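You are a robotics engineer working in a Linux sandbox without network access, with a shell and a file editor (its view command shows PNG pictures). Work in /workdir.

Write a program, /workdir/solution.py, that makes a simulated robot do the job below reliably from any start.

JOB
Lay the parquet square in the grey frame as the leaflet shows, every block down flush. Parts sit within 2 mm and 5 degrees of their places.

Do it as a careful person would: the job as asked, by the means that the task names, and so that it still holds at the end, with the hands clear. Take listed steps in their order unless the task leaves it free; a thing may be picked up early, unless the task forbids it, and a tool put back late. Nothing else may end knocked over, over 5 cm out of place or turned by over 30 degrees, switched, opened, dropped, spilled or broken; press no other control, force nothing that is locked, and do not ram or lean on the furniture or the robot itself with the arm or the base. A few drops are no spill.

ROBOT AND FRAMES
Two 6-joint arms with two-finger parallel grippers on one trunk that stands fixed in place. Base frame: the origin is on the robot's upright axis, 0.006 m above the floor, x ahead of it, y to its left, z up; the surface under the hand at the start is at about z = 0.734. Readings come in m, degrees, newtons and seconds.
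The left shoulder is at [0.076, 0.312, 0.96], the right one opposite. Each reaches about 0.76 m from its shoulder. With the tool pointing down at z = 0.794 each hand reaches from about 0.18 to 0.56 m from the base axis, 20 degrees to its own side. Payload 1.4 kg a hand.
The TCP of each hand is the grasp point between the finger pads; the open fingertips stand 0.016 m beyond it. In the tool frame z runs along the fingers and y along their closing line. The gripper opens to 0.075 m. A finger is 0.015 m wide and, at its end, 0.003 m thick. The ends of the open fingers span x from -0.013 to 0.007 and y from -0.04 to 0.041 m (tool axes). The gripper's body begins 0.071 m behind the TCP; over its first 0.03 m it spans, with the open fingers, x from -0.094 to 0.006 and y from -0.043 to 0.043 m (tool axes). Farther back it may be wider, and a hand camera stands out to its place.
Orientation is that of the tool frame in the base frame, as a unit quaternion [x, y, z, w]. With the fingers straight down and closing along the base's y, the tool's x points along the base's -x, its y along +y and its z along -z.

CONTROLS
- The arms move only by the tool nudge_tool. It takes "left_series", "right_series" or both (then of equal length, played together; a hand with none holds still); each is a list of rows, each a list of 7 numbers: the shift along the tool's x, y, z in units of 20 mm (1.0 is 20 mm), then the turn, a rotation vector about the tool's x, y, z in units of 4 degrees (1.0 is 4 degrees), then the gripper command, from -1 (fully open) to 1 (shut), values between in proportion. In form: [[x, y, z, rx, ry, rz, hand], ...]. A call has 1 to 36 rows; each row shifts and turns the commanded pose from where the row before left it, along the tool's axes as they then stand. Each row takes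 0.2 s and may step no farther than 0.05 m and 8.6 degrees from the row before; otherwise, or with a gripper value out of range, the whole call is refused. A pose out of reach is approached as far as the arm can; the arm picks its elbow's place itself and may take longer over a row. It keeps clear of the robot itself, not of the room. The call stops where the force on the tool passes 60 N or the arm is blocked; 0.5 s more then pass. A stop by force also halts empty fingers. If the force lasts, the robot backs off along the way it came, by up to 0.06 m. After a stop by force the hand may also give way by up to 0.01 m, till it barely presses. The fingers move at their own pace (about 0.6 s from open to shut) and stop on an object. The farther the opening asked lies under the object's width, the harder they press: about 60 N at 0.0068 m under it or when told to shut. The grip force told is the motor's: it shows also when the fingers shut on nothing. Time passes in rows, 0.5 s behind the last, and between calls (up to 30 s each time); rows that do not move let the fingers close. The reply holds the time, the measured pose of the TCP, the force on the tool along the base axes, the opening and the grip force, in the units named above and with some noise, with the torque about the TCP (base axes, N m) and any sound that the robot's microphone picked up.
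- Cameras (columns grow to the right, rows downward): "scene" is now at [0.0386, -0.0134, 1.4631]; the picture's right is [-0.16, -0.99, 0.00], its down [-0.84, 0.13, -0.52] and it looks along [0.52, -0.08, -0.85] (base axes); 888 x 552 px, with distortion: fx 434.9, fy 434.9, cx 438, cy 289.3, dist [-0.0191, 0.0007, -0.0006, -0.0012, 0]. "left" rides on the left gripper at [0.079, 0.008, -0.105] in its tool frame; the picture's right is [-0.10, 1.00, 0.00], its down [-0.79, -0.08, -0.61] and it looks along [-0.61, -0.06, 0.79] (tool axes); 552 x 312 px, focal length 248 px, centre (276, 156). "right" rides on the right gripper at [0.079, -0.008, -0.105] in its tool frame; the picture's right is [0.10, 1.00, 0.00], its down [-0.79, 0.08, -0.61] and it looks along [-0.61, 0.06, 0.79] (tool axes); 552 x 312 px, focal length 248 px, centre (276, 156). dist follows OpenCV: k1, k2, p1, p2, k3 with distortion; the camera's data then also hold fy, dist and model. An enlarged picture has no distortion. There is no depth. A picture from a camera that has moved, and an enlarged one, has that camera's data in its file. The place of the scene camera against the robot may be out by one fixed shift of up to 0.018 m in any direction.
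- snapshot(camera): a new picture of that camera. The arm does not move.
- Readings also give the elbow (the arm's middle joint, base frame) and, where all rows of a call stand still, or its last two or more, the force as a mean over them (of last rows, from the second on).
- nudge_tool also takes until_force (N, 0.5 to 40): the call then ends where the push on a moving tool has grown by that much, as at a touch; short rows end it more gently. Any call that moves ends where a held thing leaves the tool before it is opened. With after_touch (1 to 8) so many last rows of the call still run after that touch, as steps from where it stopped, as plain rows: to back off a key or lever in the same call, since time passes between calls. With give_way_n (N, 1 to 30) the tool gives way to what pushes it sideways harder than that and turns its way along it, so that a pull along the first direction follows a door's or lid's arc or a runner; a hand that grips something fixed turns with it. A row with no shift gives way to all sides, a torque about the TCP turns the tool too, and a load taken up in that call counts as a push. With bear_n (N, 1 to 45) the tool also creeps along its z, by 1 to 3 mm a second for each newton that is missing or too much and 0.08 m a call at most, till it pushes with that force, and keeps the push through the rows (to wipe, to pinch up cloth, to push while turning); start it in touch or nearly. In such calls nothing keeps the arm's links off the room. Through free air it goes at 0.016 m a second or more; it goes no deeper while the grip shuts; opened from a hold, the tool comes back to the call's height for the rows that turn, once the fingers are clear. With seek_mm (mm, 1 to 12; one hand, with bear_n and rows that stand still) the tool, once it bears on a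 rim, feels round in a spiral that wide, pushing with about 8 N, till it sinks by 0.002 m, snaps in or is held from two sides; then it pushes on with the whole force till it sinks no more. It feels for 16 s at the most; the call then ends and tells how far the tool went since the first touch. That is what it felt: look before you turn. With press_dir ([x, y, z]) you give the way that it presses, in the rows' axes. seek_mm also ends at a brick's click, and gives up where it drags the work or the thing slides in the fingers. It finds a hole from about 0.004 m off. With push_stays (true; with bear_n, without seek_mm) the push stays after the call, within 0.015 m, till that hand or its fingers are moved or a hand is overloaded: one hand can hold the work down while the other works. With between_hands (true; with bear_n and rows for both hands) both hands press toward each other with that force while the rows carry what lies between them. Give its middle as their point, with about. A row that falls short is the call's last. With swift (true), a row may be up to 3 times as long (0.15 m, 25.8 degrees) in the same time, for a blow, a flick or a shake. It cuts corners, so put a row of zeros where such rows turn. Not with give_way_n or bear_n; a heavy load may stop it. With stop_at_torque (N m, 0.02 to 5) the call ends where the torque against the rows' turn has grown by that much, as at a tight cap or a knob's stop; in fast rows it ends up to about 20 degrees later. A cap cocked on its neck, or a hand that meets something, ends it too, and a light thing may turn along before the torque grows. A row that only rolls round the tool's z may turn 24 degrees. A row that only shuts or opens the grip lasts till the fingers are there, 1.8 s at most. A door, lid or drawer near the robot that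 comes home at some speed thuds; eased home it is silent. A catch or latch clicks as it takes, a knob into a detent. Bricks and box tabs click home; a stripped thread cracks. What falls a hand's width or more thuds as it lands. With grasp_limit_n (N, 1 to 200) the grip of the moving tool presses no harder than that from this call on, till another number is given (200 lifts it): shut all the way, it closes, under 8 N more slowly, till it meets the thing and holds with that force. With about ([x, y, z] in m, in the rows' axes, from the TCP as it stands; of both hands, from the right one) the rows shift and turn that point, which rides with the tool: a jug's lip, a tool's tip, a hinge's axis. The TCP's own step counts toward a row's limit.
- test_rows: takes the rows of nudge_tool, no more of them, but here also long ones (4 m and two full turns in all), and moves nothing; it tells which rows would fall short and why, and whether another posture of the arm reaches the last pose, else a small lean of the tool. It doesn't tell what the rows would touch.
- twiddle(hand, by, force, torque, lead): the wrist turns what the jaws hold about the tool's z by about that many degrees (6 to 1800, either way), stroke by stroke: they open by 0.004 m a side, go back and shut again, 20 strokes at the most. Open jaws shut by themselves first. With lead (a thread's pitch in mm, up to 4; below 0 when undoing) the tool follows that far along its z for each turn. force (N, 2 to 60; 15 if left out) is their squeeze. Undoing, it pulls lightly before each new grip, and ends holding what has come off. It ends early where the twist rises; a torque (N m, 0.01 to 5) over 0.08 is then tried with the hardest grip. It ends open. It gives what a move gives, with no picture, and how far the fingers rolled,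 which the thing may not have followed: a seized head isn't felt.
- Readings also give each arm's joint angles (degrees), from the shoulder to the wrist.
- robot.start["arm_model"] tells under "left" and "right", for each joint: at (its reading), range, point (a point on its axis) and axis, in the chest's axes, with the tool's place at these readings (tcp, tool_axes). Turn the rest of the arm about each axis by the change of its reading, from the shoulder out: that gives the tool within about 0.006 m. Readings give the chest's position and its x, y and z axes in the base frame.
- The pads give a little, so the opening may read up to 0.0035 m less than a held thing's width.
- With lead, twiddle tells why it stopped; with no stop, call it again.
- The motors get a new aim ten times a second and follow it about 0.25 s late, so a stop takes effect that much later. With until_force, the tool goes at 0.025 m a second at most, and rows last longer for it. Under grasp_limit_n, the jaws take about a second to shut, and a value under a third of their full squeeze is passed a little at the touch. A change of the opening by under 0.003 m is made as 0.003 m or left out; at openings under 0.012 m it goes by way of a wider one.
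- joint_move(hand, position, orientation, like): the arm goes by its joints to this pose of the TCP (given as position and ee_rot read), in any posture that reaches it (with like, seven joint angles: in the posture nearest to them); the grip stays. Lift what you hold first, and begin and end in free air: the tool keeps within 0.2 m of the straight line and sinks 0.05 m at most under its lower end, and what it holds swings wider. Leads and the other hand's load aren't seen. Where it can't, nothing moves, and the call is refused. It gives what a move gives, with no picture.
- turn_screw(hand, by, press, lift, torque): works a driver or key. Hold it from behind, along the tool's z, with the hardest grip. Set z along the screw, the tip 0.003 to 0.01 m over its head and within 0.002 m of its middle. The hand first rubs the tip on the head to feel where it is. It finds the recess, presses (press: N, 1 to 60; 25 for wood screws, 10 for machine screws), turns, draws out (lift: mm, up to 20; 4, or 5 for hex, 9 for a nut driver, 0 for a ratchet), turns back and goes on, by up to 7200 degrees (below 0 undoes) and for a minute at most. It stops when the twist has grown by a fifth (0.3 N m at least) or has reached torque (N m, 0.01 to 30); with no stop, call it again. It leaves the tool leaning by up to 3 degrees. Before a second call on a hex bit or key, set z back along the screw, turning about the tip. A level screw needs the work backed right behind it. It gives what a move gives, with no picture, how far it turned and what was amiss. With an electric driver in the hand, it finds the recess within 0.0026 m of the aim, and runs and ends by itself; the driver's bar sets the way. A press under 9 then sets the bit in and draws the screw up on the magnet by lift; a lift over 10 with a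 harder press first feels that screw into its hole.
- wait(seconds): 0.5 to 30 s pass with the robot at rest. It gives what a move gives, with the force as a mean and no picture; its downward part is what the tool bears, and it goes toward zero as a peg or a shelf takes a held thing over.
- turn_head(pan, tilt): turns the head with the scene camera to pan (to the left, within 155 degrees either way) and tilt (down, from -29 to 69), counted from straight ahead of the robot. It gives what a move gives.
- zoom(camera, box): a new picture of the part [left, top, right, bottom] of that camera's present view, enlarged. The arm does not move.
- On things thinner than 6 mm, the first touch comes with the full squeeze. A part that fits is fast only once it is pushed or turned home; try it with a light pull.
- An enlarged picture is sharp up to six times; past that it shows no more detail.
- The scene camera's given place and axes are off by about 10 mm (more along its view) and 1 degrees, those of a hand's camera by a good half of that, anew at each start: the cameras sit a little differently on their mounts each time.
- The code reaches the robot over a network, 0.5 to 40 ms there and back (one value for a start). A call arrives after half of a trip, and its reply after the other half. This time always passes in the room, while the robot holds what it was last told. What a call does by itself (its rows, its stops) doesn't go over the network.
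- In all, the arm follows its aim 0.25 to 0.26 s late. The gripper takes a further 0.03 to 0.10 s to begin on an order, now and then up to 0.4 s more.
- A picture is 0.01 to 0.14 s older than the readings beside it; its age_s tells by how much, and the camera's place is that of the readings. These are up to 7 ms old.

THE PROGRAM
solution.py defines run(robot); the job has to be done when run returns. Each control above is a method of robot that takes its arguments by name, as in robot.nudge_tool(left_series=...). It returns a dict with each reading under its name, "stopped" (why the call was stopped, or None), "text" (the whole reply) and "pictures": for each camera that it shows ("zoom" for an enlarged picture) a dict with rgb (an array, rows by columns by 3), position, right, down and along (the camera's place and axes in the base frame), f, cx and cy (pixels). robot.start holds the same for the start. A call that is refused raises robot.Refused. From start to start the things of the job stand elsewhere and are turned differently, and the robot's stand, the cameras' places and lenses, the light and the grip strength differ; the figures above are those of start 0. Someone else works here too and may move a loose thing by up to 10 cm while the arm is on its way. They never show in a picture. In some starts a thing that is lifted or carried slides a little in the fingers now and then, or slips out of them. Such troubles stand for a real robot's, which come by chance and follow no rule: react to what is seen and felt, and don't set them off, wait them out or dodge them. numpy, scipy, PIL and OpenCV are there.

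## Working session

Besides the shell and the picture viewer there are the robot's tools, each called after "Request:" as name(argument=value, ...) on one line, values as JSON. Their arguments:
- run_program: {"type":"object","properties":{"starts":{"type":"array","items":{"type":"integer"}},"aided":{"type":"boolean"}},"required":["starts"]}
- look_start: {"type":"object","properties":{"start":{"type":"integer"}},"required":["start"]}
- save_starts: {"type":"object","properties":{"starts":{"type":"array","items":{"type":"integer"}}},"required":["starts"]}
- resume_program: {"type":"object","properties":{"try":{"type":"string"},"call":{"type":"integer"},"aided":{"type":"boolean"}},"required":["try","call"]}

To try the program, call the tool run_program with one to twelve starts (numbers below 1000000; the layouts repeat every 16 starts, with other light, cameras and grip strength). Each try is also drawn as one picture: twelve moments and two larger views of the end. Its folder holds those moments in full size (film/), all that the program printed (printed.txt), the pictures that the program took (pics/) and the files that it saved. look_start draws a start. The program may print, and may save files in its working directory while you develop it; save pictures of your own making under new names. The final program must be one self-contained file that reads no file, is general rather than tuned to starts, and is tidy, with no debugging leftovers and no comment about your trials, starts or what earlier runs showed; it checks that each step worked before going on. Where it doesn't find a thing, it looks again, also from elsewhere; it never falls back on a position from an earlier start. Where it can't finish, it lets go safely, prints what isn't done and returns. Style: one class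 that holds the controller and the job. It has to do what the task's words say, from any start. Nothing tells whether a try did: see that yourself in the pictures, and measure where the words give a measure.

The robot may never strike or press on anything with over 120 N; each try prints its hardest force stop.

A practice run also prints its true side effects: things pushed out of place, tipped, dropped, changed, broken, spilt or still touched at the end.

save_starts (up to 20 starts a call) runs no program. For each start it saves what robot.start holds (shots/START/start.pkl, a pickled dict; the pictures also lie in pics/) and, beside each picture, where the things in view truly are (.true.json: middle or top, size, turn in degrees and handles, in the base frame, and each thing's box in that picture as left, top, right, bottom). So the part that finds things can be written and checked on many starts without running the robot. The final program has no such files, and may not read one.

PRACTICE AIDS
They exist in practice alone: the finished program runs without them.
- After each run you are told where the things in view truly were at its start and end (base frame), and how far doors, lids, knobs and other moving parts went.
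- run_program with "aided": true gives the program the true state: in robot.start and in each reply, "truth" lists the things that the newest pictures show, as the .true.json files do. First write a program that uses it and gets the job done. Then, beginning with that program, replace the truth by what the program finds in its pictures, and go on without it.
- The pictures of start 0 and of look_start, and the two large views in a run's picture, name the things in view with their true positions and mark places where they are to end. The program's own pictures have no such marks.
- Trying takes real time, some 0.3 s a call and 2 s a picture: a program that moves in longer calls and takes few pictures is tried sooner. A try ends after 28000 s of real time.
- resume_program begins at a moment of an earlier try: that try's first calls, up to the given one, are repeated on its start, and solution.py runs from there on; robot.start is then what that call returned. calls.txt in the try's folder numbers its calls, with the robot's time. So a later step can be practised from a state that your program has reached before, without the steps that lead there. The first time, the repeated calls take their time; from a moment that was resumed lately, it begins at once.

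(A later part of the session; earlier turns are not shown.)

```bash
cd /workdir; cat dev/find.py dev/arm.py
```

```text
from vis import *

CELL = 0.002
SYMMETRY = {"oak": 1, "walnut": 2, "maple": 2, "cherry": 4}


def plan_edges(views, area, z, blur):
    """Maps of the edges that the views show on a level plane, for eight directions, indexed by y and x."""
    xs, ys = (low + (np.arange(2 * int((high - low) / CELL)) - 0.5) * CELL / 2 for low, high in zip(*area))
    points = np.stack(np.meshgrid(xs, ys, [z]), axis=-1)[:, :, 0]
    maps = np.zeros((8, len(ys) // 2, len(xs) // 2), np.float32)
    for view in views:
        rows, columns = np.nonzero(lookup(view.hidden, project(view, points[::8, ::8])) == 0)
        if len(rows) < 20:
            continue
        top, left = 4 * max(rows.min() - 1, 0), 4 * max(columns.min() - 1, 0)
        pixels = project(view, points[2 * top:8 * rows.max() + 8, 2 * left:8 * columns.max() + 8])
        part = edge_maps(Record(image=resample(view.image, pixels), hidden=lookup(view.hidden, pixels), maps={}), blur)
        window = maps[:, top:top + part.shape[1], left:left + part.shape[2]]
        np.maximum(window, part, out=window)
    return maps


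def outline_maps(views, area, z, depth, blur):
    """For sixteen outward directions, the signs of the side of an upright body whose top lies at height z."""
    top, foot = (plan_edges(views, area, height, blur) for height in (z, z - depth))
    rows, columns = np.indices(top.shape[1:])
    eye = (views[0].pose[:2, 3] - area[0]) / CELL
    maps = []
    for k, angle in enumerate(np.arange(16) * np.pi / 8):
        facing = (eye[0] - columns) * np.cos(angle) + (eye[1] - rows) * np.sin(angle) > 0
        maps.append(np.where(facing, 0.4 * top[k % 8] + 0.6 * foot[k % 8], top[k % 8]))
    return np.array(maps)


def proposals(maps, area, z, outlines, symmetry, count):
    """The level poses at which the outlines best match the maps."""
    reach = max(norm(outline).max() for outline in outlines)
    pad = int(reach / CELL) + 2
    height, width = maps.shape[1:]
    padded = np.pad(maps, ((0, 0), (pad, pad), (pad, pad)))
    best, best_yaw = np.zeros((2, height, width), np.float32)
    for yaw in np.linspace(0, 2 * np.pi / symmetry, int(np.pi * reach / CELL / symmetry) + 1, endpoint=False):
        score = 0
        for outline in outlines:
            corners = outline @ flat_pose(0, 0, 0, yaw)[:2, :2].T
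            for first, last, normal in zip(corners, np.roll(corners, -1, axis=0), outward(corners)):
                layer = padded[int(np.rint(np.arctan2(normal[1], normal[0]) * 8 / np.pi)) % 16]
                shares = np.linspace(0.2, 0.8, int(np.clip(norm(last - first) / 0.012, 2, 5)))
                cells = np.rint((first + shares[:, None] * (last - first)) / CELL).astype(int) + pad
                score = score + np.sqrt(sum(layer[y:y + height, x:x + width] for x, y in cells))
        best_yaw[score > best] = yaw
        best = np.maximum(best, score)
    rows, columns = np.nonzero((best == cv2.dilate(best, np.ones((11, 11), np.uint8))) & (best > 0))
    return [flat_pose(*(area[0] + CELL * np.array([columns[k], rows[k]])), z, best_yaw[rows[k], columns[k]])
            for k in np.argsort(-best[rows, columns])[:count]]


def face_colours(views, body, others, grow):
    """Log colours on a body's top face, or around it where the outline is grown."""
    outline = body.shape.outline
    ring = np.concatenate([np.linspace(a + grow * n, b + grow * n, 16)[4:-4] for a, b, n in zip(outline, np.roll(outline, -1, axis=0), outward(outline))])
    points = carry(body.pose, np.c_[ring, np.zeros(len(ring))])
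    view = min(views, key=lambda view: norm(project(view, body.pose[:3, 3]) / view.hidden.shape[::-1] - 0.5))
    return np.log(resample(cv2.blur(view.image, (3, 3)), project(view, points)[:, None])[:, 0] + 8)[in_sight(view, points, others)]


def find_leaflet(view, frame):
    """Finds the leaflet, which leans behind the frame."""
    finds = []
    for ahead, across, turn in itertools.product(np.linspace(0.17, 0.29, 4), np.linspace(-0.2, 0.2, 11), (-10, 0, 10)):
        foot = frame.pose @ flat_pose(ahead, across, -PLATE, turn * DEG)
        guess = Record(shape=LEAFLET, pose=foot @ LEAFLET_LEAN)
        found = fit([(view, [guess], [])], foot, spread_of(16, 0.5, 0.1, 4))
        finds.append(Record(shape=LEAFLET, pose=found.motion @ guess.pose, support=found.support))
    return max(finds, key=lambda found: found.support)


def find_frame(views):
    area = np.array([(0.2, -0.55), (0.8, 0.55)])
    outlines = [rectangle(half, half) for half in (FRAME_OUTER, FRAME_INNER)]
    finds = []
    for z in (0.76, 0.73, 0.79):
        for guess in proposals(outline_maps(views, area, z, 0, 8), area, z - RAIL, outlines, 4, 2):
            guess = flat_pose(*guess[:3, 3], wrap(yaw_of(guess), np.pi / 2))
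            finds.append(locate(views, Record(shape=FRAME, pose=guess), [], spread_of(8, 12, 1, 1.5)))
    return max(finds, key=lambda found: found.support, default=None)


def likeness(views, kind, found, others):
    """How much a fitted body looks like a block of that kind; above 0.5 it is one."""
    top, around = (face_colours(views, found, others, grow) for grow in (-0.005, 0.018))
    if found.support < 0.6 or min(len(top), len(around)) < 8:
        return 0.0
    sides = [(found.contrast * found.borne)[(found.edge % 4 == k) & (found.edge < 8)] for k in range(4)]
    sides = [side.mean() for side in sides if len(side)]
    colour = np.median(top, axis=0)
    red, green, blue = colour - np.median(around, axis=0)
    tint = {"oak": red - blue + 0.15, "walnut": -green - 0.08, "maple": green + 0.15, "cherry": red - green - 0.12}[kind]
    if len(sides) < 3 or tint < 0 or colour[0] - colour[2] < 0.08:
        return 0.0
    return found.support + min(*sides, 0.3) * 2 - 3 * np.abs(top - colour).mean() - 0.3


def symmetries(kind):
    return [flat_pose(0, 0, 0, 2 * np.pi * k / SYMMETRY[kind]) for k in range(SYMMETRY[kind])]


def cherry_miss(view, goal):
    """How the cherry square lies shifted from its goal, by where its red ends on the two sides that face away from the camera."""
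    steps = np.linspace(-3, 3, 61) * MM
    miss = np.zeros(3)
    for out, along in itertools.permutations(goal[:3, :2].T):
        out = out * np.copysign(1, out @ (goal - view.pose)[:3, 3])
        edge = goal[:3, 3] + out * PITCH / 2 - UP * CHAMFER + np.linspace(-along, along, 31) * 0.015
        redness = resample(view.image, project(view, edge + steps[:, None, None] * out)) @ (1, -1.35, 0)
        miss += out * steps[ndimage.gaussian_filter1d(np.maximum(redness, 0).mean(axis=1), 2.5, order=1).argmin()]
    return miss


def hull(points):
    return cv2.convexHull(points[:, :2].astype(np.float32))[:, 0].astype(float)


def footprint(body):
    """The outline of a body as seen from above."""
    return hull(carry(body.pose, body.shape.corners))


def beyond(points, outline):
    """How far each point lies outside each side of a convex outline."""
    normals = outward(outline)
    return points @ np.swapaxes(normals, -1, -2) - np.sum(normals * outline, axis=-1)[..., None, :]


def apart(first, second):
    """The gap between two convex outlines, below 0 where they overlap."""
    return np.maximum(*(beyond(a, b).min(axis=-2).max(axis=-1) for a, b in ((first, second), (second, first))))
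from find import *

# What is unknown about an arm, with its expected size: for each joint an offset, a scale error, a sag under load, an error
# that holds only near the present posture, and backlash; then the misplacement of the arm's base and of its tool.
UNKNOWNS = np.array([np.full(6, 2.5 * DEG), np.full(6, 0.01), np.array([0, 0.2, 0.3, 1, 1, 0]) * DEG,
                     np.array([0.1, 0.1, 0.12, 0.15, 0.15, 0.15]) * DEG, np.array([0.2, 0.05, 0.05, 0.15, 0.15, 0.2]) * DEG,
                     spread_of(15, 20, 0.3, 1.2), spread_of(2, 2, 1, 1)])
LOCAL, BACKLASH = 3, 4
MID_JOINTS = np.array([0, 30, 90, 50, 0, 0]) * DEG
GRIP_DEPTH = 9 * MM
PROUD = 2.5 * MM
MID_BENCH = pose((0.4, 0, 0.75))
SLACK = np.array([0.4, 0.85, 0.45, 0.45, 0.5, 0.4]) * DEG


def joint_errors(errors, joints):
    wrist = 1.5 * np.sin(joints[1:4].sum())
    elbow = 4.8 * np.sin(joints[1:3].sum() - 0.24) + wrist
    loads = np.array([0, 7.8 * np.sin(joints[1]) + elbow - 8, elbow - 4, wrist, 0.45 * np.sin(joints[4]), 0])
    return errors[0] + errors[1] * (joints - MID_JOINTS) + errors[2] * loads + errors[LOCAL]


def end_errors(errors):
    return MID_BENCH @ pose(errors[5, :3], errors[5, 3:]) @ inverse(MID_BENCH), pose(errors[6, :3], errors[6, 3:])


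def true_tool(hand, errors, joints):
    base, tool = end_errors(errors)
    return base @ arm_frames(hand, joints + joint_errors(errors, joints))[-1] @ tool


def joints_for(arm, tool):
    """The joint readings at which the tool truly is at this pose, or None if the arm can't get there."""
    bent = arm_joints(arm.hand, arm.from_map @ tool @ arm.from_tool)
    if bent is None:
        return None
    joints = bent - joint_errors(arm.errors, bent - joint_errors(arm.errors, bent))
    return joints if np.all((joints > JOINT_LOW) & (joints < JOINT_HIGH)) else None


def strain(arm, tool):
    """How awkward a pose is for the arm: 0 when easy, 1 or more near its limits, infinite past them."""
    joints = joints_for(arm, tool)
    if joints is None:
        return np.inf
    both = np.array([joints, joints + arm.errors[0]])
    spare = (np.minimum(both - JOINT_LOW, JOINT_HIGH - both).min(axis=0) / DEG - (3, 3, 14, 3, 3, 3)) / (10, 10, 25, 10, 10, 10)
    return np.sum(np.clip(1 - spare, 0, 1) ** 2) * 1.5 if spare.min() > 0 else np.inf


def difference(first, second):
    return np.r_[first[:3, 3] - second[:3, 3], turn_of(first @ inverse(second))]


def lines(arm, tools, pace):
    """The joints along straight ways of the tool through these poses."""
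    path = []
    for first, last in zip(tools, tools[1:]):
        step = difference(last, first)
        count = int(max(norm(step[:3]), 0.2 * norm(step[3:])) / pace) + 1
        path += [joints_for(arm, between(first, last, (k + 1) / count)) for k in range(count)]
    return path


def eased(first, last, count):
    return [first + (last - first) * np.sin(k / count * np.pi / 2) ** 2 for k in range(1, count + 1)]


def toward(arm, tool, shift):
    """The pose shifted that far, or as nearly as the arm can."""
    tools = (shifted(tool, shift * share) for share in np.linspace(1, 0.1, 10))
    return next((other for other in tools if joints_for(arm, other) is not None), tool)


def rows_between(first, last, gap):
    """The rows of nudge_tool that lead from one commanded pose to another."""
    step = difference(last, first)
    count = int(max(norm(step[:3]) / 0.045, norm(step[3:]) / (8 * DEG))) + 1
    steps = [inverse(between(first, last, k / count)) @ between(first, last, (k + 1) / count) for k in range(count)]
    return [np.r_[step[:3, 3] / 0.02, turn_of(step) / (4 * DEG), 1 - 2 * gap / FULL_GAP].tolist() for step in steps]


def error_effects(arm, joints):
    """How each of the arm's unknowns, at its expected size, shifts and turns the tool."""
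    trials = [arm.errors] + [arm.errors + 1e-3 * UNKNOWNS * one.reshape(UNKNOWNS.shape) for one in np.eye(UNKNOWNS.size)]
    tools = [true_tool(arm.hand, errors, joints + errors[BACKLASH] * arm.way) for errors in trials]
    return np.array([difference(tool, tools[0]) for tool in tools[1:]]).T / 1e-3


def forget(arm, joints):
    """Fades the local errors by how far the arm has gone since they were seen."""
    keep = np.ones(UNKNOWNS.shape)
    keep[LOCAL] = 0.9 * np.exp(-norm(joints - arm.looked_from) / (40 * DEG))
    arm.errors, arm.looked_from = arm.errors * keep, joints
    arm.doubt = arm.doubt * np.outer(keep, keep) + np.diag(1 - keep.ravel() ** 2)


def hide_arm(view, hand, links, gap):
    """Marks the part of a view that an arm covers, given the frames of its joints and tool."""
    for part in gripper_parts(gap) + [part * (1, SIDE[hand], 1) for part in LEFT_CAMERA]:
        hide(view, carry(links[-1], part), MM * view.f)
    points = [link[:3, 3] for link in links[1:5]] + [carry(links[-1], (-WRIST_TO_TCP[0], 0, -0.11))]
    points.insert(2, carry(links[2], (FOREARM[0], 0, 0)))
    for first, last, radius in zip(points, points[1:], (0.055, 0.055, 0.04, 0.055, 0.04)):
        hide(view, np.array([first, last]), radius * view.f / norm((first + last) / 2 - view.pose[:3, 3]))


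def grid(xs, ys, zs, radius):
    return np.c_[box(xs, ys, zs), np.full(len(xs) * len(ys) * len(zs), radius * MM)]


# Balls that cover the gripper, as x, y, z and radius: one finger; the palm, the camera and the wrist.
FINGER_BALLS = np.concatenate([grid(np.linspace(back, 7, count), (0, thick), (z,), 0) for back, count, thick, z in
                               ((-4, 4, 3, 16), (-9, 5, 4, 11), (-13, 6, 5, 6), (-18, 6, 6, 0), (-29, 7, 8, -11), (-50, 7, 17, -34))])
BODY_BALLS = np.r_[grid(range(-85, 1, 17), (-36, -12, 12, 36), (-80,), 22), grid((70, 90), (-20, 0, 20), (-108, -130), 24),
                   grid((-44,), (0,), (-120, -170, -220), 60)]


def gripper_balls(tool, gap):
    fingers = [(FINGER_BALLS + (0, gap / 2, 0, 0)) * (1, side, 1, 1) for side in (-1, 1)]
    balls = np.concatenate(fingers + [BODY_BALLS])
    return np.c_[carry(tool, balls[:, :3]), balls[:, 3]]


def block_balls(block):
    points = np.linspace(*block.shape.edges[4:8].transpose(1, 0, 2), 8).reshape(-1, 3)
    return np.c_[carry(block.pose, points), np.full(len(points), CHAMFER)]


def clearance(balls, bodies):
    gaps = [np.inf]
    for body in bodies:
        local = carry(inverse(body.pose), balls[:, :3])
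        gaps += [((local @ hull[:, :3].T - hull[:, 3]).max(axis=1) - balls[:, 3]).min() for hull in body.shape.hulls]
    return min(gaps)


def wall_room(arm, tool, balls, leaflet):
    """How clear a hand stays of the leaflet and of the robot's shoulder plate, both truly and by the arm's readings."""
    joints = joints_for(arm, tool)
    motions = [inverse(arm.from_map)] + ([] if joints is None else [tool @ inverse(arm_frames(arm.hand, joints)[-1])])
    return clearance(balls, [leaflet] + [placed(SHOULDERS, motion @ SHOULDERS.pose) for motion in motions])


def lowest(balls):
    return (balls[:, 2] - balls[:, 3]).min()


def fingertips(heading, pitch, roll=0.0):
    """The tool's pose with its lowest fingertip corner at the origin, pointing down and, by the pitch, along the heading."""
    return (pose((0, 0, 5.5 * MM * abs(np.sin(pitch))), (0, 0, heading)) @ pose(turn=(roll, 0, 0))
            @ pose(turn=(0, np.pi - pitch, 0)) @ pose((-1.5 * MM, 0, -16 * MM)))


SLANTS = [fingertips(*np.multiply(angles, DEG)) for angles in itertools.product(range(-150, 151, 25), (0, 18, 33), (0, -20, 20, -38, 38, -52, 52))]


def grasps_of(shape, rolls=(0,)):
    """The ways to pinch a block across its width, each with the tool's pose in the block's frame.

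    A rolled pinch reaches farther; the block turns square to the fingers as they shut.
    """
    reach = min(shape.outline[3, 0] - 0.016, 0.054)
    return [Record(heading=heading, pitch=pitch, tool=pose((along, 0, -GRIP_DEPTH)) @ fingertips(heading, pitch, roll),
                   cost=(along / 0.04) ** 2 + (pitch / (30 * DEG)) ** 2 + abs(roll) / (6 * DEG))
            for along in (np.linspace(-reach, reach, 2 * int(reach / 0.016) + 1) if reach > 0.016 else (0,))
            for heading in (0, np.pi) for pitch in np.array([0, 12, 23, 33, -12, -23, -33]) * DEG for roll in rolls]


def pinched(hold):
    """How a block comes to sit in the tool's frame when the fingers shut on it: square to them and in their middle."""
    axis = np.cross(hold[:3, 1], (0, np.sign(hold[1, 1]), 0))
    hold = pose((0, 0, 0.012), unit(axis) * np.arcsin(norm(axis))) @ shifted(hold, (0, 0, -0.012))
    return shifted(hold, (0, -hold[1, 3], 0))


def width_of(block):
    return 2 * block.shape.outline[0, 1]


def placed(block, where):
    return Record(shape=block.shape, pose=where)


def offsets(block, goal):
    """How far the corners of a block's top are from where a pose would have them, in that pose's axes."""
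    return carry(inverse(goal) @ block.pose, block.shape.corners[:4]) - block.shape.corners[:4]


def is_seated(block):
    """Whether a block is down in its slot. Once all are, the frame leaves each at most 1.5 mm of play either way."""
    miss = offsets(block, block.goal)
    return np.abs(miss[:, :2]).max() < 3.5 * MM and miss[:, 2].max() < PROUD


def swept(block, goal):
    """The outline of the area that a block covers on its way to a pose."""
    return hull(np.r_[footprint(block), footprint(placed(block, goal))])


def intrusion(block, bodies):
    """How deep a block would reach into these bodies."""
    ends = np.concatenate([np.c_[block.shape.outline, np.full(4, -share * THICK)] for share in (0.25, 0.75)])
    points = np.concatenate([np.linspace(*pair, 9) for pair in itertools.combinations(ends, 2)])
    return -clearance(np.c_[carry(block.pose, points), np.zeros(len(points))], bodies)


def rim_of(block):
    """How high the walls of a block's slot stand."""
    return RAIL if block.kind == "oak" else THICK


def remoteness(where):
    """How far a pose lies outside the area in which the hands work with ease."""
    return norm(where[:2, 3] - np.clip(where[:2, 3], (0.32, -0.4), (0.46, 0.4)))


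def ranked(plans):
    return sorted((plan for plan in plans if plan.cost < np.inf), key=lambda plan: plan.cost)


def varied(plans):
    """The easiest few of ranked plans that differ in more than where along the block they grip."""
    kinds = {}
    for plan in plans:
        kinds.setdefault((plan.arm.hand, plan.grasp.heading, plan.grasp.pitch), plan)
    return list(kinds.values())[:14]
```

```bash
cd /workdir; sed -n 1,440p dev/job.py
```

```text
from arm import *

# Where the blocks of one side lie in the frame, in the leaflet's order; the other sides follow by quarter turns.
PATTERN = {"oak": (0, 2.5), "walnut": (-0.25, 1.75), "maple": (0.5, 1), "cherry": (0, 0)}
COUNTS = {"oak": 4, "walnut": 4, "maple": 4, "cherry": 1}
# The directions in which a block butts against the ring around it.
BUTTS = {"oak": (0, 1, 0), "walnut": (-1, 1, 0), "maple": (1, 1, 0), "cherry": (0, 0, 0)}
DESCENT = 24 * MM
BEARING = 8 * MM
SLIP = np.array([3 * MM, 0.7 * MM, 1.5 * MM, DEG, 1.7 * DEG, DEG])
RUN_UP = np.array([0.8, 0.5, 0.5, 1.5, 1.5, 2]) * DEG
WORK_AREA = box((-330, 380), (-560, 720), (0,))
PARKED = np.array([95, 5, 100, 75, 0, 0]) * DEG
DETOURS = sorted(itertools.product((0, -0.05, 0.05, -0.11, 0.11), repeat=2), key=lambda pair: abs(pair[0]) + abs(pair[1]))
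# The tries to get a block in, in millimetres: the play sought, how much deeper to push, and how widely to feel about.
ATTEMPTS = [(0.5, 0.5, 0), (0.9, 3, 0), (1.4, 4, 3.5), (1.8, 6, -5), (2.5, 8, 6.5)]
FEEL = np.array([(0, 0), (1, 0), (-1, 0), (0, 1), (0, -1), (0.7, 0.7), (-0.7, -0.7), (-0.7, 0.7), (0.7, -0.7), (0, 0)])
MOST_STEPS = 90


class Parquet:
    """Controls the two arms and lays the parquet square."""

    def __init__(self, robot):
        self.robot = robot
        self.reading = robot.start
        self.arms = [self.new_arm(hand) for hand in SIDE]
        self.scene_fix = np.eye(4)
        self.overview = self.frame = self.leaflet = self.shoulders = self.bench = self.ground = None
        self.blocks, self.strays = [], []
        self.setbacks = 0
        self.random = np.random.default_rng(0)

    # Moving the arms.

    def new_arm(self, hand):
        joints = self.read_joints(hand)
        return Record(hand=hand, plan=joints, aim=joints, way=np.zeros(6), gap=FULL_GAP, parked=False,
                      errors=0 * UNKNOWNS, doubt=np.eye(UNKNOWNS.size), looked_from=joints, from_map=np.eye(4),
                      from_tool=np.eye(4), camera=None, block=None, hold=None)

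    def read_tool(self, hand):
        tool = pose(self.reading[hand + "_position"])
        tool[:3, :3] = Rotation.from_quat(self.reading[hand + "_ee_rot"]).as_matrix()
        return tool

    def read_joints(self, hand):
        joints = arm_joints(hand, self.read_tool(hand))
        if joints is None:
            return (np.delete(self.reading[hand + "_joint angles"], 2) - (0, 0, 0, 0, 90, 0)) * DEG
        return joints

    def read_gap(self, arm):
        return self.reading[arm.hand + "_finger_gap"]

    def joints(self, arm):
        return self.read_joints(arm.hand) + arm.errors[BACKLASH] * arm.way

    def tool(self, arm):
        return true_tool(arm.hand, arm.errors, self.joints(arm))

    def nudge(self, arm, rows):
        self.reading = self.robot.nudge_tool(**{arm.hand + "_series": rows})

    def drive(self, arm, path):
        """Takes the joints along a path, aiming each ahead by its slack, which is what friction holds it back."""
        if any(joints is None for joints in path):
            return False
        rows = []
        for joints in path:
            last = arm_frames(arm.hand, arm.aim)[-1]
            arm.way = np.where(np.abs(joints - arm.plan) > 0.02 * DEG, np.sign(joints - arm.plan), arm.way)
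            arm.plan, arm.aim = joints, joints + arm.way * SLACK
            rows += rows_between(last, arm_frames(arm.hand, arm.aim)[-1], arm.gap)
        for first in range(0, len(rows), 36):
            self.nudge(arm, rows[first:first + 36])
            if self.lost_block(arm) or self.reading["stopped"] or "out of reach" in self.reading["text"]:
                self.recover(arm)
                return False
        return True

    def recover(self, arm):
        """Takes up from where the arm has stopped, after backing away from the robot's body if that was in the way."""
        if "robot's body" in self.reading["text"]:
            tool = self.read_tool(arm.hand)
            self.nudge(arm, rows_between(tool, shifted(tool, (0.015, 0, 0.01)), arm.gap))
        arm.plan = arm.aim = self.read_joints(arm.hand)
        arm.way = np.zeros(6)

    def lost_block(self, arm):
        if arm.block and self.read_gap(arm) < THICK / 2:
            block, arm.block = arm.block, None
            block.pose = self.level(self.tool(arm) @ arm.hold)
            self.mislay(block)
            return True
        return False

    def planned_tool(self, arm):
        return true_tool(arm.hand, arm.errors, arm.plan)

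    def glide(self, arm, tools, pace=6 * MM):
        """Moves the tool along straight lines through these poses."""
        return self.drive(arm, lines(arm, [self.planned_tool(arm)] + tools, pace))

    def descend(self, arm, tool, lead=None, onward=()):
        """Comes straight down to a pose. Each joint gets a run-up, so that friction stops it alike every time.

        What it misses by in free air is made up for the next time. On the onward shifts, the hand may touch something.
        """
        top, end = (joints_for(arm, shifted(tool, UP * height)) for height in (DESCENT, 0))
        if top is None or end is None:
            return False
        back = top - np.where(end < top - 0.12 * DEG, -1, 1) * RUN_UP
        path = (lead or [(arm.plan + top) / 2, top]) + [back, back, (back + top) / 2, *np.linspace(top, end, 7)]
        if onward:
            return self.drive(arm, path + lines(arm, [tool] + [shifted(tool, shift) for shift in onward], 4 * MM))
        if not self.drive(arm, path):
            return False
        miss = (self.joints(arm) - arm.plan) * (1 if lead else 0.7)
        arm.plan, arm.aim = arm.plan + miss, arm.aim + miss
        return True

    def balls(self, arm, tool):
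        balls = gripper_balls(tool, max(arm.gap, self.read_gap(arm)))
        return np.r_[balls, block_balls(placed(arm.block, tool @ arm.hold))] if arm.block else balls

    def swing(self, arm, first, last):
        """The joints on a way between two postures that starts and ends gently."""
        travel = norm(true_tool(arm.hand, arm.errors, last)[:3, 3] - true_tool(arm.hand, arm.errors, first)[:3, 3])
        return eased(first, last, int(max(np.abs(last - first).max() / (4.5 * DEG), travel / 0.022)) + 1)

    def keel(self, arm, tool):
        """The point under the held block's middle, or else under the tool, that is as low as their lowest part."""
        return np.r_[(tool @ arm.hold if arm.block else tool)[:2, 3], lowest(self.balls(arm, tool))]

    def route(self, arm, stops):
        """A path through these poses, and how clear of the walls it stays.

        It keeps their height and carries a block along straight lines, so that one that slips falls on the bench.
        """
        path, room = [], np.inf
        for first, last in zip(stops, stops[1:]):
            ends = joints_for(arm, first), joints_for(arm, last)
            if any(joints is None for joints in ends):
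                return None, -np.inf
            steps = self.swing(arm, *ends)
            for joints, point in zip(steps, eased(self.keel(arm, first), self.keel(arm, last), len(steps))):
                tool = true_tool(arm.hand, arm.errors, joints)
                shift = point - self.keel(arm, tool)
                tool = toward(arm, toward(arm, tool, shift * UP), shift * (1 - UP) * bool(arm.block))
                path.append(joints_for(arm, tool))
                room = min(room, wall_room(arm, tool, self.balls(arm, tool), self.leaflet))
        return path, room

    def carry_height(self):
        tops = [carry(block.pose, block.shape.corners)[:, 2].max() for block in self.lying()]
        return max(tops + [self.frame.pose[2, 3] + THICK]) + 0.018

    def crossing(self, arm, tool, high):
        """A path over everything on the bench, round the walls and down to a pose; empty if there is none."""
        start = self.planned_tool(arm)
        height = self.carry_height() + (0.08 if high else 0)
        first, last = (toward(arm, end, UP * max(height - self.keel(arm, end)[2], 0)) for end in (start, tool))
        best, best_room = None, -np.inf
        for out, back in DETOURS:
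            stops = [shifted(end, (by, 0, 0)) for end, by in ((first, out), (last, back)) if by]
            if arm.block and not all(self.on_ground(self.keel(arm, stop)[:2]) for stop in stops):
                continue
            path, room = self.route(arm, [first] + stops + [last])
            if room > best_room + 2 * MM:
                best, best_room = path, room
            if room > 0.025:
                break
        if best_room < 0:
            return []
        return [joints for joints in lines(arm, [start, first], 0.01) + best + lines(arm, [last, tool], 0.012) if joints is not None]

    def travel(self, arm, tool):
        if not self.park(*(other for other in self.arms if other is not arm)):
            return False
        path = self.crossing(arm, shifted(tool, UP * DESCENT), arm.parked)
        if path:
            arm.parked = False
        return bool(path) and self.descend(arm, tool, path)

    def park(self, *arms):
        """Swings the arms out to their sides, where the scene camera sees past them."""
        for arm in arms * 2:
            if not arm.parked:
                joints = PARKED * (SIDE[arm.hand], 1, 1, 1, 1, 1)
                path = self.frame and self.crossing(arm, true_tool(arm.hand, arm.errors, joints), True)
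                arm.parked = self.drive(arm, path or self.swing(arm, arm.plan, joints))
        return all(arm.parked for arm in arms)

    def grip(self, arm, gap):
        arm.gap = gap
        return self.drive(arm, [arm.plan] * 2)

    # Seeing.

    def scene_view(self, box):
        view = make_view(self.robot.zoom(camera="scene", box=[int(value) for value in box])["pictures"]["zoom"])
        view.pose = self.scene_fix @ view.pose
        for body in (self.leaflet, self.shoulders):
            if body:
                hide(view, carry(body.pose, body.shape.corners[:4]), 3)
        for arm in self.arms:
            if not arm.parked:
                links = arm_frames(arm.hand, self.joints(arm) + joint_errors(arm.errors, self.joints(arm)))
                hide_arm(view, arm.hand, [inverse(arm.from_map) @ link for link in links[:-1]] + [self.tool(arm)], self.read_gap(arm))
        return view

    def scene_box(self, points):
        pixels = np.clip(project(self.overview, points), 0, self.overview.hidden.shape[::-1])
        return np.r_[pixels.min(axis=0), pixels.max(axis=0)]

    def close_up(self, body, margin):
        """Views of a body from the scene camera: one, or none if it is out of the picture."""
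        corners = carry(body.pose, body.shape.corners)
        box = self.scene_box((corners[:, None] + np.c_[rectangle(margin, margin), np.zeros(4)]).reshape(-1, 3))
        return [self.scene_view(box)] if np.all(box[2:] - box[:2] > 20) else []

    def aim_head(self, pan, tilt):
        """Turns the head and finds the frame from there."""
        self.reading = self.robot.turn_head(pan=float(pan), tilt=float(tilt))
        height, width = self.robot.start["pictures"]["scene"]["rgb"].shape[:2]
        self.overview = self.scene_view((0, 0, width, height))
        found = find_frame([self.overview])
        if found:
            views = self.close_up(found, 0.02)
            for search in (True, False):
                found = locate(views, found, [], spread_of(4, 8, 1, 1), search)
        return found if found and found.support > 0.7 else None

    def find_workplace(self):
        """Finds the frame, levels the scene camera by it, and finds the leaflet and the robot's own shoulder plate."""
        found = self.aim_head(0, 58) or self.aim_head(25, 54) or self.aim_head(-25, 54)
        if found:
            found = self.aim_head(np.arctan(carry(found.pose, WORK_AREA.mean(axis=0))[1]) / DEG, 58)
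        if not found:
            return False
        self.frame = Record(shape=FRAME, pose=flat_pose(*found.pose[:3, 3], yaw_of(found.pose)))
        self.bench = self.frame.pose[2, 3] - PLATE
        self.scene_fix = self.frame.pose @ inverse(found.pose)
        self.overview.pose = self.scene_fix @ self.overview.pose
        self.leaflet = find_leaflet(self.overview, self.frame)
        self.shoulders = locate([self.overview], SHOULDERS, [], spread_of(10, 10, 0.1, 1))
        return True

    def lying(self, *left_out):
        left_out += tuple(arm.block for arm in self.arms)
        return [block for block in self.blocks if not any(block is other for other in left_out)]

    def missing(self, kind):
        return sum(block.kind == kind for block in self.blocks) < COUNTS[kind]

    def mislay(self, block):
        """Takes a block that isn't where it was thought to be off the map."""
        self.blocks = [other for other in self.blocks if other is not block]
        self.strays.insert(0, block)
        block.doubted = True

    def unsettle(self, block, where):
        """Notes where a block that was handled should now lie. It is the first to be checked."""
        self.blocks.sort(key=lambda other: other is not block)
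        block.pose, block.doubted = where, True

    def landmarks(self, *left_out):
        return [self.frame] + [block for block in self.lying(*left_out) if not block.doubted]

    def is_vacant(self, body):
        return intrusion(body, self.landmarks(body)) < 3.3 * MM

    def discover(self, views, corners, lift):
        """Adds the missing blocks that the views show with their undersides this far above the bench."""
        area = np.array([corners.min(axis=0), corners.max(axis=0)])[:, :2]
        z = self.bench + lift + THICK
        known = [self.frame] + self.lying()
        maps = outline_maps(views, area, z, THICK, 4)
        finds = []
        for kind in filter(self.missing, PATTERN):
            for guess, search in itertools.product(proposals(maps, area, z, [SHAPES[kind].outline], SYMMETRY[kind], 25), (False, True)):
                found = locate(views, Record(shape=SHAPES[kind], pose=guess), known, spread_of(4, 0.5, 0.1, 3), search)
                finds.append((likeness(views, kind, found, known), kind, found))
        for score, kind, found in sorted(finds, key=lambda find: -find[0]):
            if score > (0.5 if self.missing(kind) else 0.8) and self.is_vacant(found):
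                self.add_block(kind, found.pose)

    def add_block(self, kind, where, mends=0):
        block = Record(kind=kind, shape=SHAPES[kind], pose=where, goal=None, doubted=False, mends=mends)
        for slot, turn in itertools.product(self.slots(kind), symmetries(kind)):
            if norm(offsets(placed(block, where @ turn), slot)[:, :2]).max() < 0.012:
                block.pose, block.goal = where @ turn, slot
        self.blocks.append(block)

    def in_frame(self, where):
        return np.abs((inverse(self.frame.pose) @ where)[:2, 3]).max() < FRAME_INNER

    def level(self, where):
        """The pose of a block that lies flat on the bench or the frame's floor below this one."""
        return flat_pose(*where[:2, 3], self.bench + PLATE * self.in_frame(where) + THICK, yaw_of(where))

    def refresh(self, block, views, *spreads, best=0.65):
        """Fits a block near where it was taken to be; farther off, or within a second spread, only if that fits clearly better."""
        guess, block.doubted = placed(block, block.pose), True
        for spread, handicap in zip(spreads[:1] + spreads, (0, 0.02, 0.08)):
            if best < 0.92:
                found = locate(views, guess, [self.frame] + self.lying(block), spread, search=handicap > 0)
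                if merit(found) - handicap > best:
                    block.pose, block.doubted, best = found.pose, False, merit(found) - handicap
        return not block.doubted

    def side_views(self, where, arms, distance):
        """Views of a place from one hand's camera, across the scene camera's line of sight: one, or none if that fails."""
        point = np.r_[where[:2], self.bench + 0.03]
        plans = []
        for arm, heading, pitch in itertools.product(arms, range(-90, 91, 30), (-20, 0, 25)):
            tool = shifted(fingertips(heading * DEG, pitch * DEG), point) @ pose((0.02, 0, -distance))
            alike = unit(point - carry(tool, arm.camera[:3, 3])) @ unit(point - self.overview.pose[:3, 3])
            plans.append(Record(arm=arm, tool=tool, cost=self.pose_cost(arm, tool) + 5 * alike))
        for plan in ranked(plans)[:1]:
            plan.arm.gap = FULL_GAP
            if self.travel(plan.arm, plan.tool):
                return [view for view in [self.look(plan.arm)] if view.placed]
        return []

    def trace(self, stray):
        """Looks from two sides for a block near where it was last known. It may lie aslant or on top of something."""
        views = self.close_up(stray, 0.06) + self.side_views(stray.pose[:3, 3], self.arms, 0.09)
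        area = stray.pose[:2, 3] + np.array([[-1], [1]]) * (0.07 + stray.shape.outline[0, 0])
        known = [self.frame] + self.lying()
        guesses = [shifted(stray.pose, UP * lift * MM) for lift in (0, 6, 12, 18)]
        for view, z in itertools.product(views, self.bench + THICK + np.array([2, 11, 20, 29]) * MM):
            guesses += proposals(outline_maps([view], area, z, THICK, 4), area, z, [stray.shape.outline], SYMMETRY[stray.kind], 8)
        finds = [placed(stray, guess) for guess in guesses]
        for count, spread in ((16, spread_of(4, 4, 10, 4)), (6, spread_of(4, 4, 10, 4)), (1, spread_of(2, 2, 3, 2))):
            finds = [max((locate(views, guess, known, spread, search) for search in (False, True)), key=merit) for guess in finds]
            finds = sorted(filter(self.is_vacant, finds), key=lambda found: -merit(found) - likeness(views, stray.kind, found, known))[:count]
        for found in finds:
            if likeness(views, stray.kind, found, known) > 0.5:
                flat = locate(views, placed(stray, self.level(found.pose)), known, spread_of(2, 0.1, 0.05, 1.5), False)
                self.add_block(stray.kind, flat.pose if offsets(found, flat.pose)[:, 2].max() < 3 * MM else found.pose, stray.mends)

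    def sweep(self):
        """Searches the bench for missing blocks with the hands' cameras, and checks what they find from above."""
        for point in carry(self.frame.pose, box((-260, 60), (-400, -100, 220, 520), (0,))):
            count = len(self.blocks)
            if any(map(self.missing, PATTERN)):
                for view in self.side_views(point, self.arms, 0.15):
                    self.discover([view], point + box((-260, 260), (-260, 260), (0,)), 0)
            if len(self.blocks) > count:
                self.survey(*self.blocks[count:])

    def check_flush(self):
        """Measures how high the laid blocks stand, from the scene camera and both hands."""
        self.park(*self.arms)
        views = self.close_up(self.frame, 0.005)
        for arm in self.arms:
            views += self.side_views(self.frame.pose[:3, 3], [arm], 0.06)
        for block in self.laid():
            self.refresh(block, views, spread_of(0.7, 1.5, 1.5, 0.3))

    def recheck(self, block, inside):
        views = self.close_up(block, 0.04) if block.goal is None else inside
        return self.refresh(block, views, spread_of(2.5 if block.doubted else 1, 0.1, 0.05, 1), spread_of(7, 0.1, 0.05, 6), best=0.75)

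    def trace_strays(self):
        for stray in self.strays:
            if stray.doubted and self.missing(stray.kind):
                self.trace(stray)
                self.park(*self.arms)
            stray.doubted = False

    def survey(self, *suspects):
        """Checks the blocks that are in the frame or in doubt, and searches the bench for those that are missing.

        One that lies aslant may hide others, so they are checked again after each has been traced.
        """
        for block in suspects:
            block.doubted = True
        self.park(*self.arms)
        inside = self.close_up(self.frame, 0.005)
        checks = [(block, block.doubted) for block in self.lying() if block.doubted or block.goal is not None]
        for block, _ in checks:
            self.recheck(block, inside)
        self.trace_strays()
        for block, suspect in checks:
            if block.doubted and not self.recheck(block, inside) or suspect and not self.is_vacant(block):
                self.mislay(block)
                self.trace_strays()
        if not any(map(self.missing, PATTERN)):
            return
        corners = carry(self.frame.pose, WORK_AREA)
        left, top, right, bottom = self.scene_box(corners)
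        views = [self.scene_view((x, y, x + (right - left) * 0.36, y + (bottom - top) * 0.54))
                 for x in left + (right - left) * np.array([0, 0.32, 0.64]) for y in (top, top + (bottom - top) * 0.46)]
        self.discover(views, corners, 0)
        if any(map(self.missing, PATTERN)):
            self.discover(views, carry(self.frame.pose, FRAME.corners), PLATE)

    def find_fingers(self, arm):
        """Finds where the hand's camera sits from how it sees the fingers at three openings."""
        sights = []
        for gap in (FULL_GAP, 0.049, 0.023):
            self.grip(arm, gap)
            view = make_view(self.robot.zoom(camera=arm.hand, box=[110, 75, 442, 263])["pictures"]["zoom"])
            view.pose = sights[0][0].pose if sights else inverse(self.read_tool(arm.hand)) @ view.pose
            sights.append((view, finger_bodies(self.read_gap(arm)), []))
        found = fit(sights, np.eye(4), spread_of(5, 5, 0.6, 0.6))
        if found.support > 0.6:
            arm.camera = inverse(found.motion) @ view.pose

    def look(self, arm):
        """Takes a view with the hand's camera, and learns from the things in it how the arm's readings err."""
        view = make_view(self.robot.snapshot(camera=arm.hand)["pictures"][arm.hand])
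        joints = self.read_joints(arm.hand)
        forget(arm, joints)
        tool, effects = self.tool(arm), error_effects(arm, joints)
        expected = effects @ arm.doubt @ effects.T
        view.pose = tool @ arm.camera
        for part in gripper_parts(self.read_gap(arm)):
            hide(view, carry(tool, part), 4)
        unloaded = view.hidden.copy()
        if arm.block:
            hide(view, carry(tool @ arm.hold, arm.block.shape.corners), 5)
        spread = np.hypot(1.3 * np.sqrt(np.diag(expected)), spread_of(2, 2, 0.5, 0.5))
        marks = self.landmarks()
        found = fit([(view, marks, [self.leaflet] + [block for block in self.lying() if block.doubted])], pose(tool[:3, 3]), spread)
        view.placed = found.support > 0.55 and found.count > 15
        if view.placed:
            owner = np.searchsorted(np.cumsum([len(mark.shape.edges) for mark in marks]), found.edge, "right")
            for k, block in enumerate(marks[1:], 1):
                block.doubted = np.sum(owner == k) > 7 and found.borne[owner == k].mean() < 0.4
            noise = 4 * found.covariance + np.diag(spread_of(0.15, 0.15, 0.04, 0.04) ** 2)
            gain = arm.doubt @ effects.T @ np.linalg.inv(expected + noise)
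            arm.errors = arm.errors + (gain @ difference(inverse(found.motion) @ tool, tool)).reshape(UNKNOWNS.shape) * UNKNOWNS
            arm.doubt = arm.doubt - gain @ effects @ arm.doubt
            arm.from_map, arm.from_tool = map(inverse, end_errors(arm.errors))
        view.pose, view.hidden, view.maps = self.tool(arm) @ arm.camera, unloaded, {}
        return view
```

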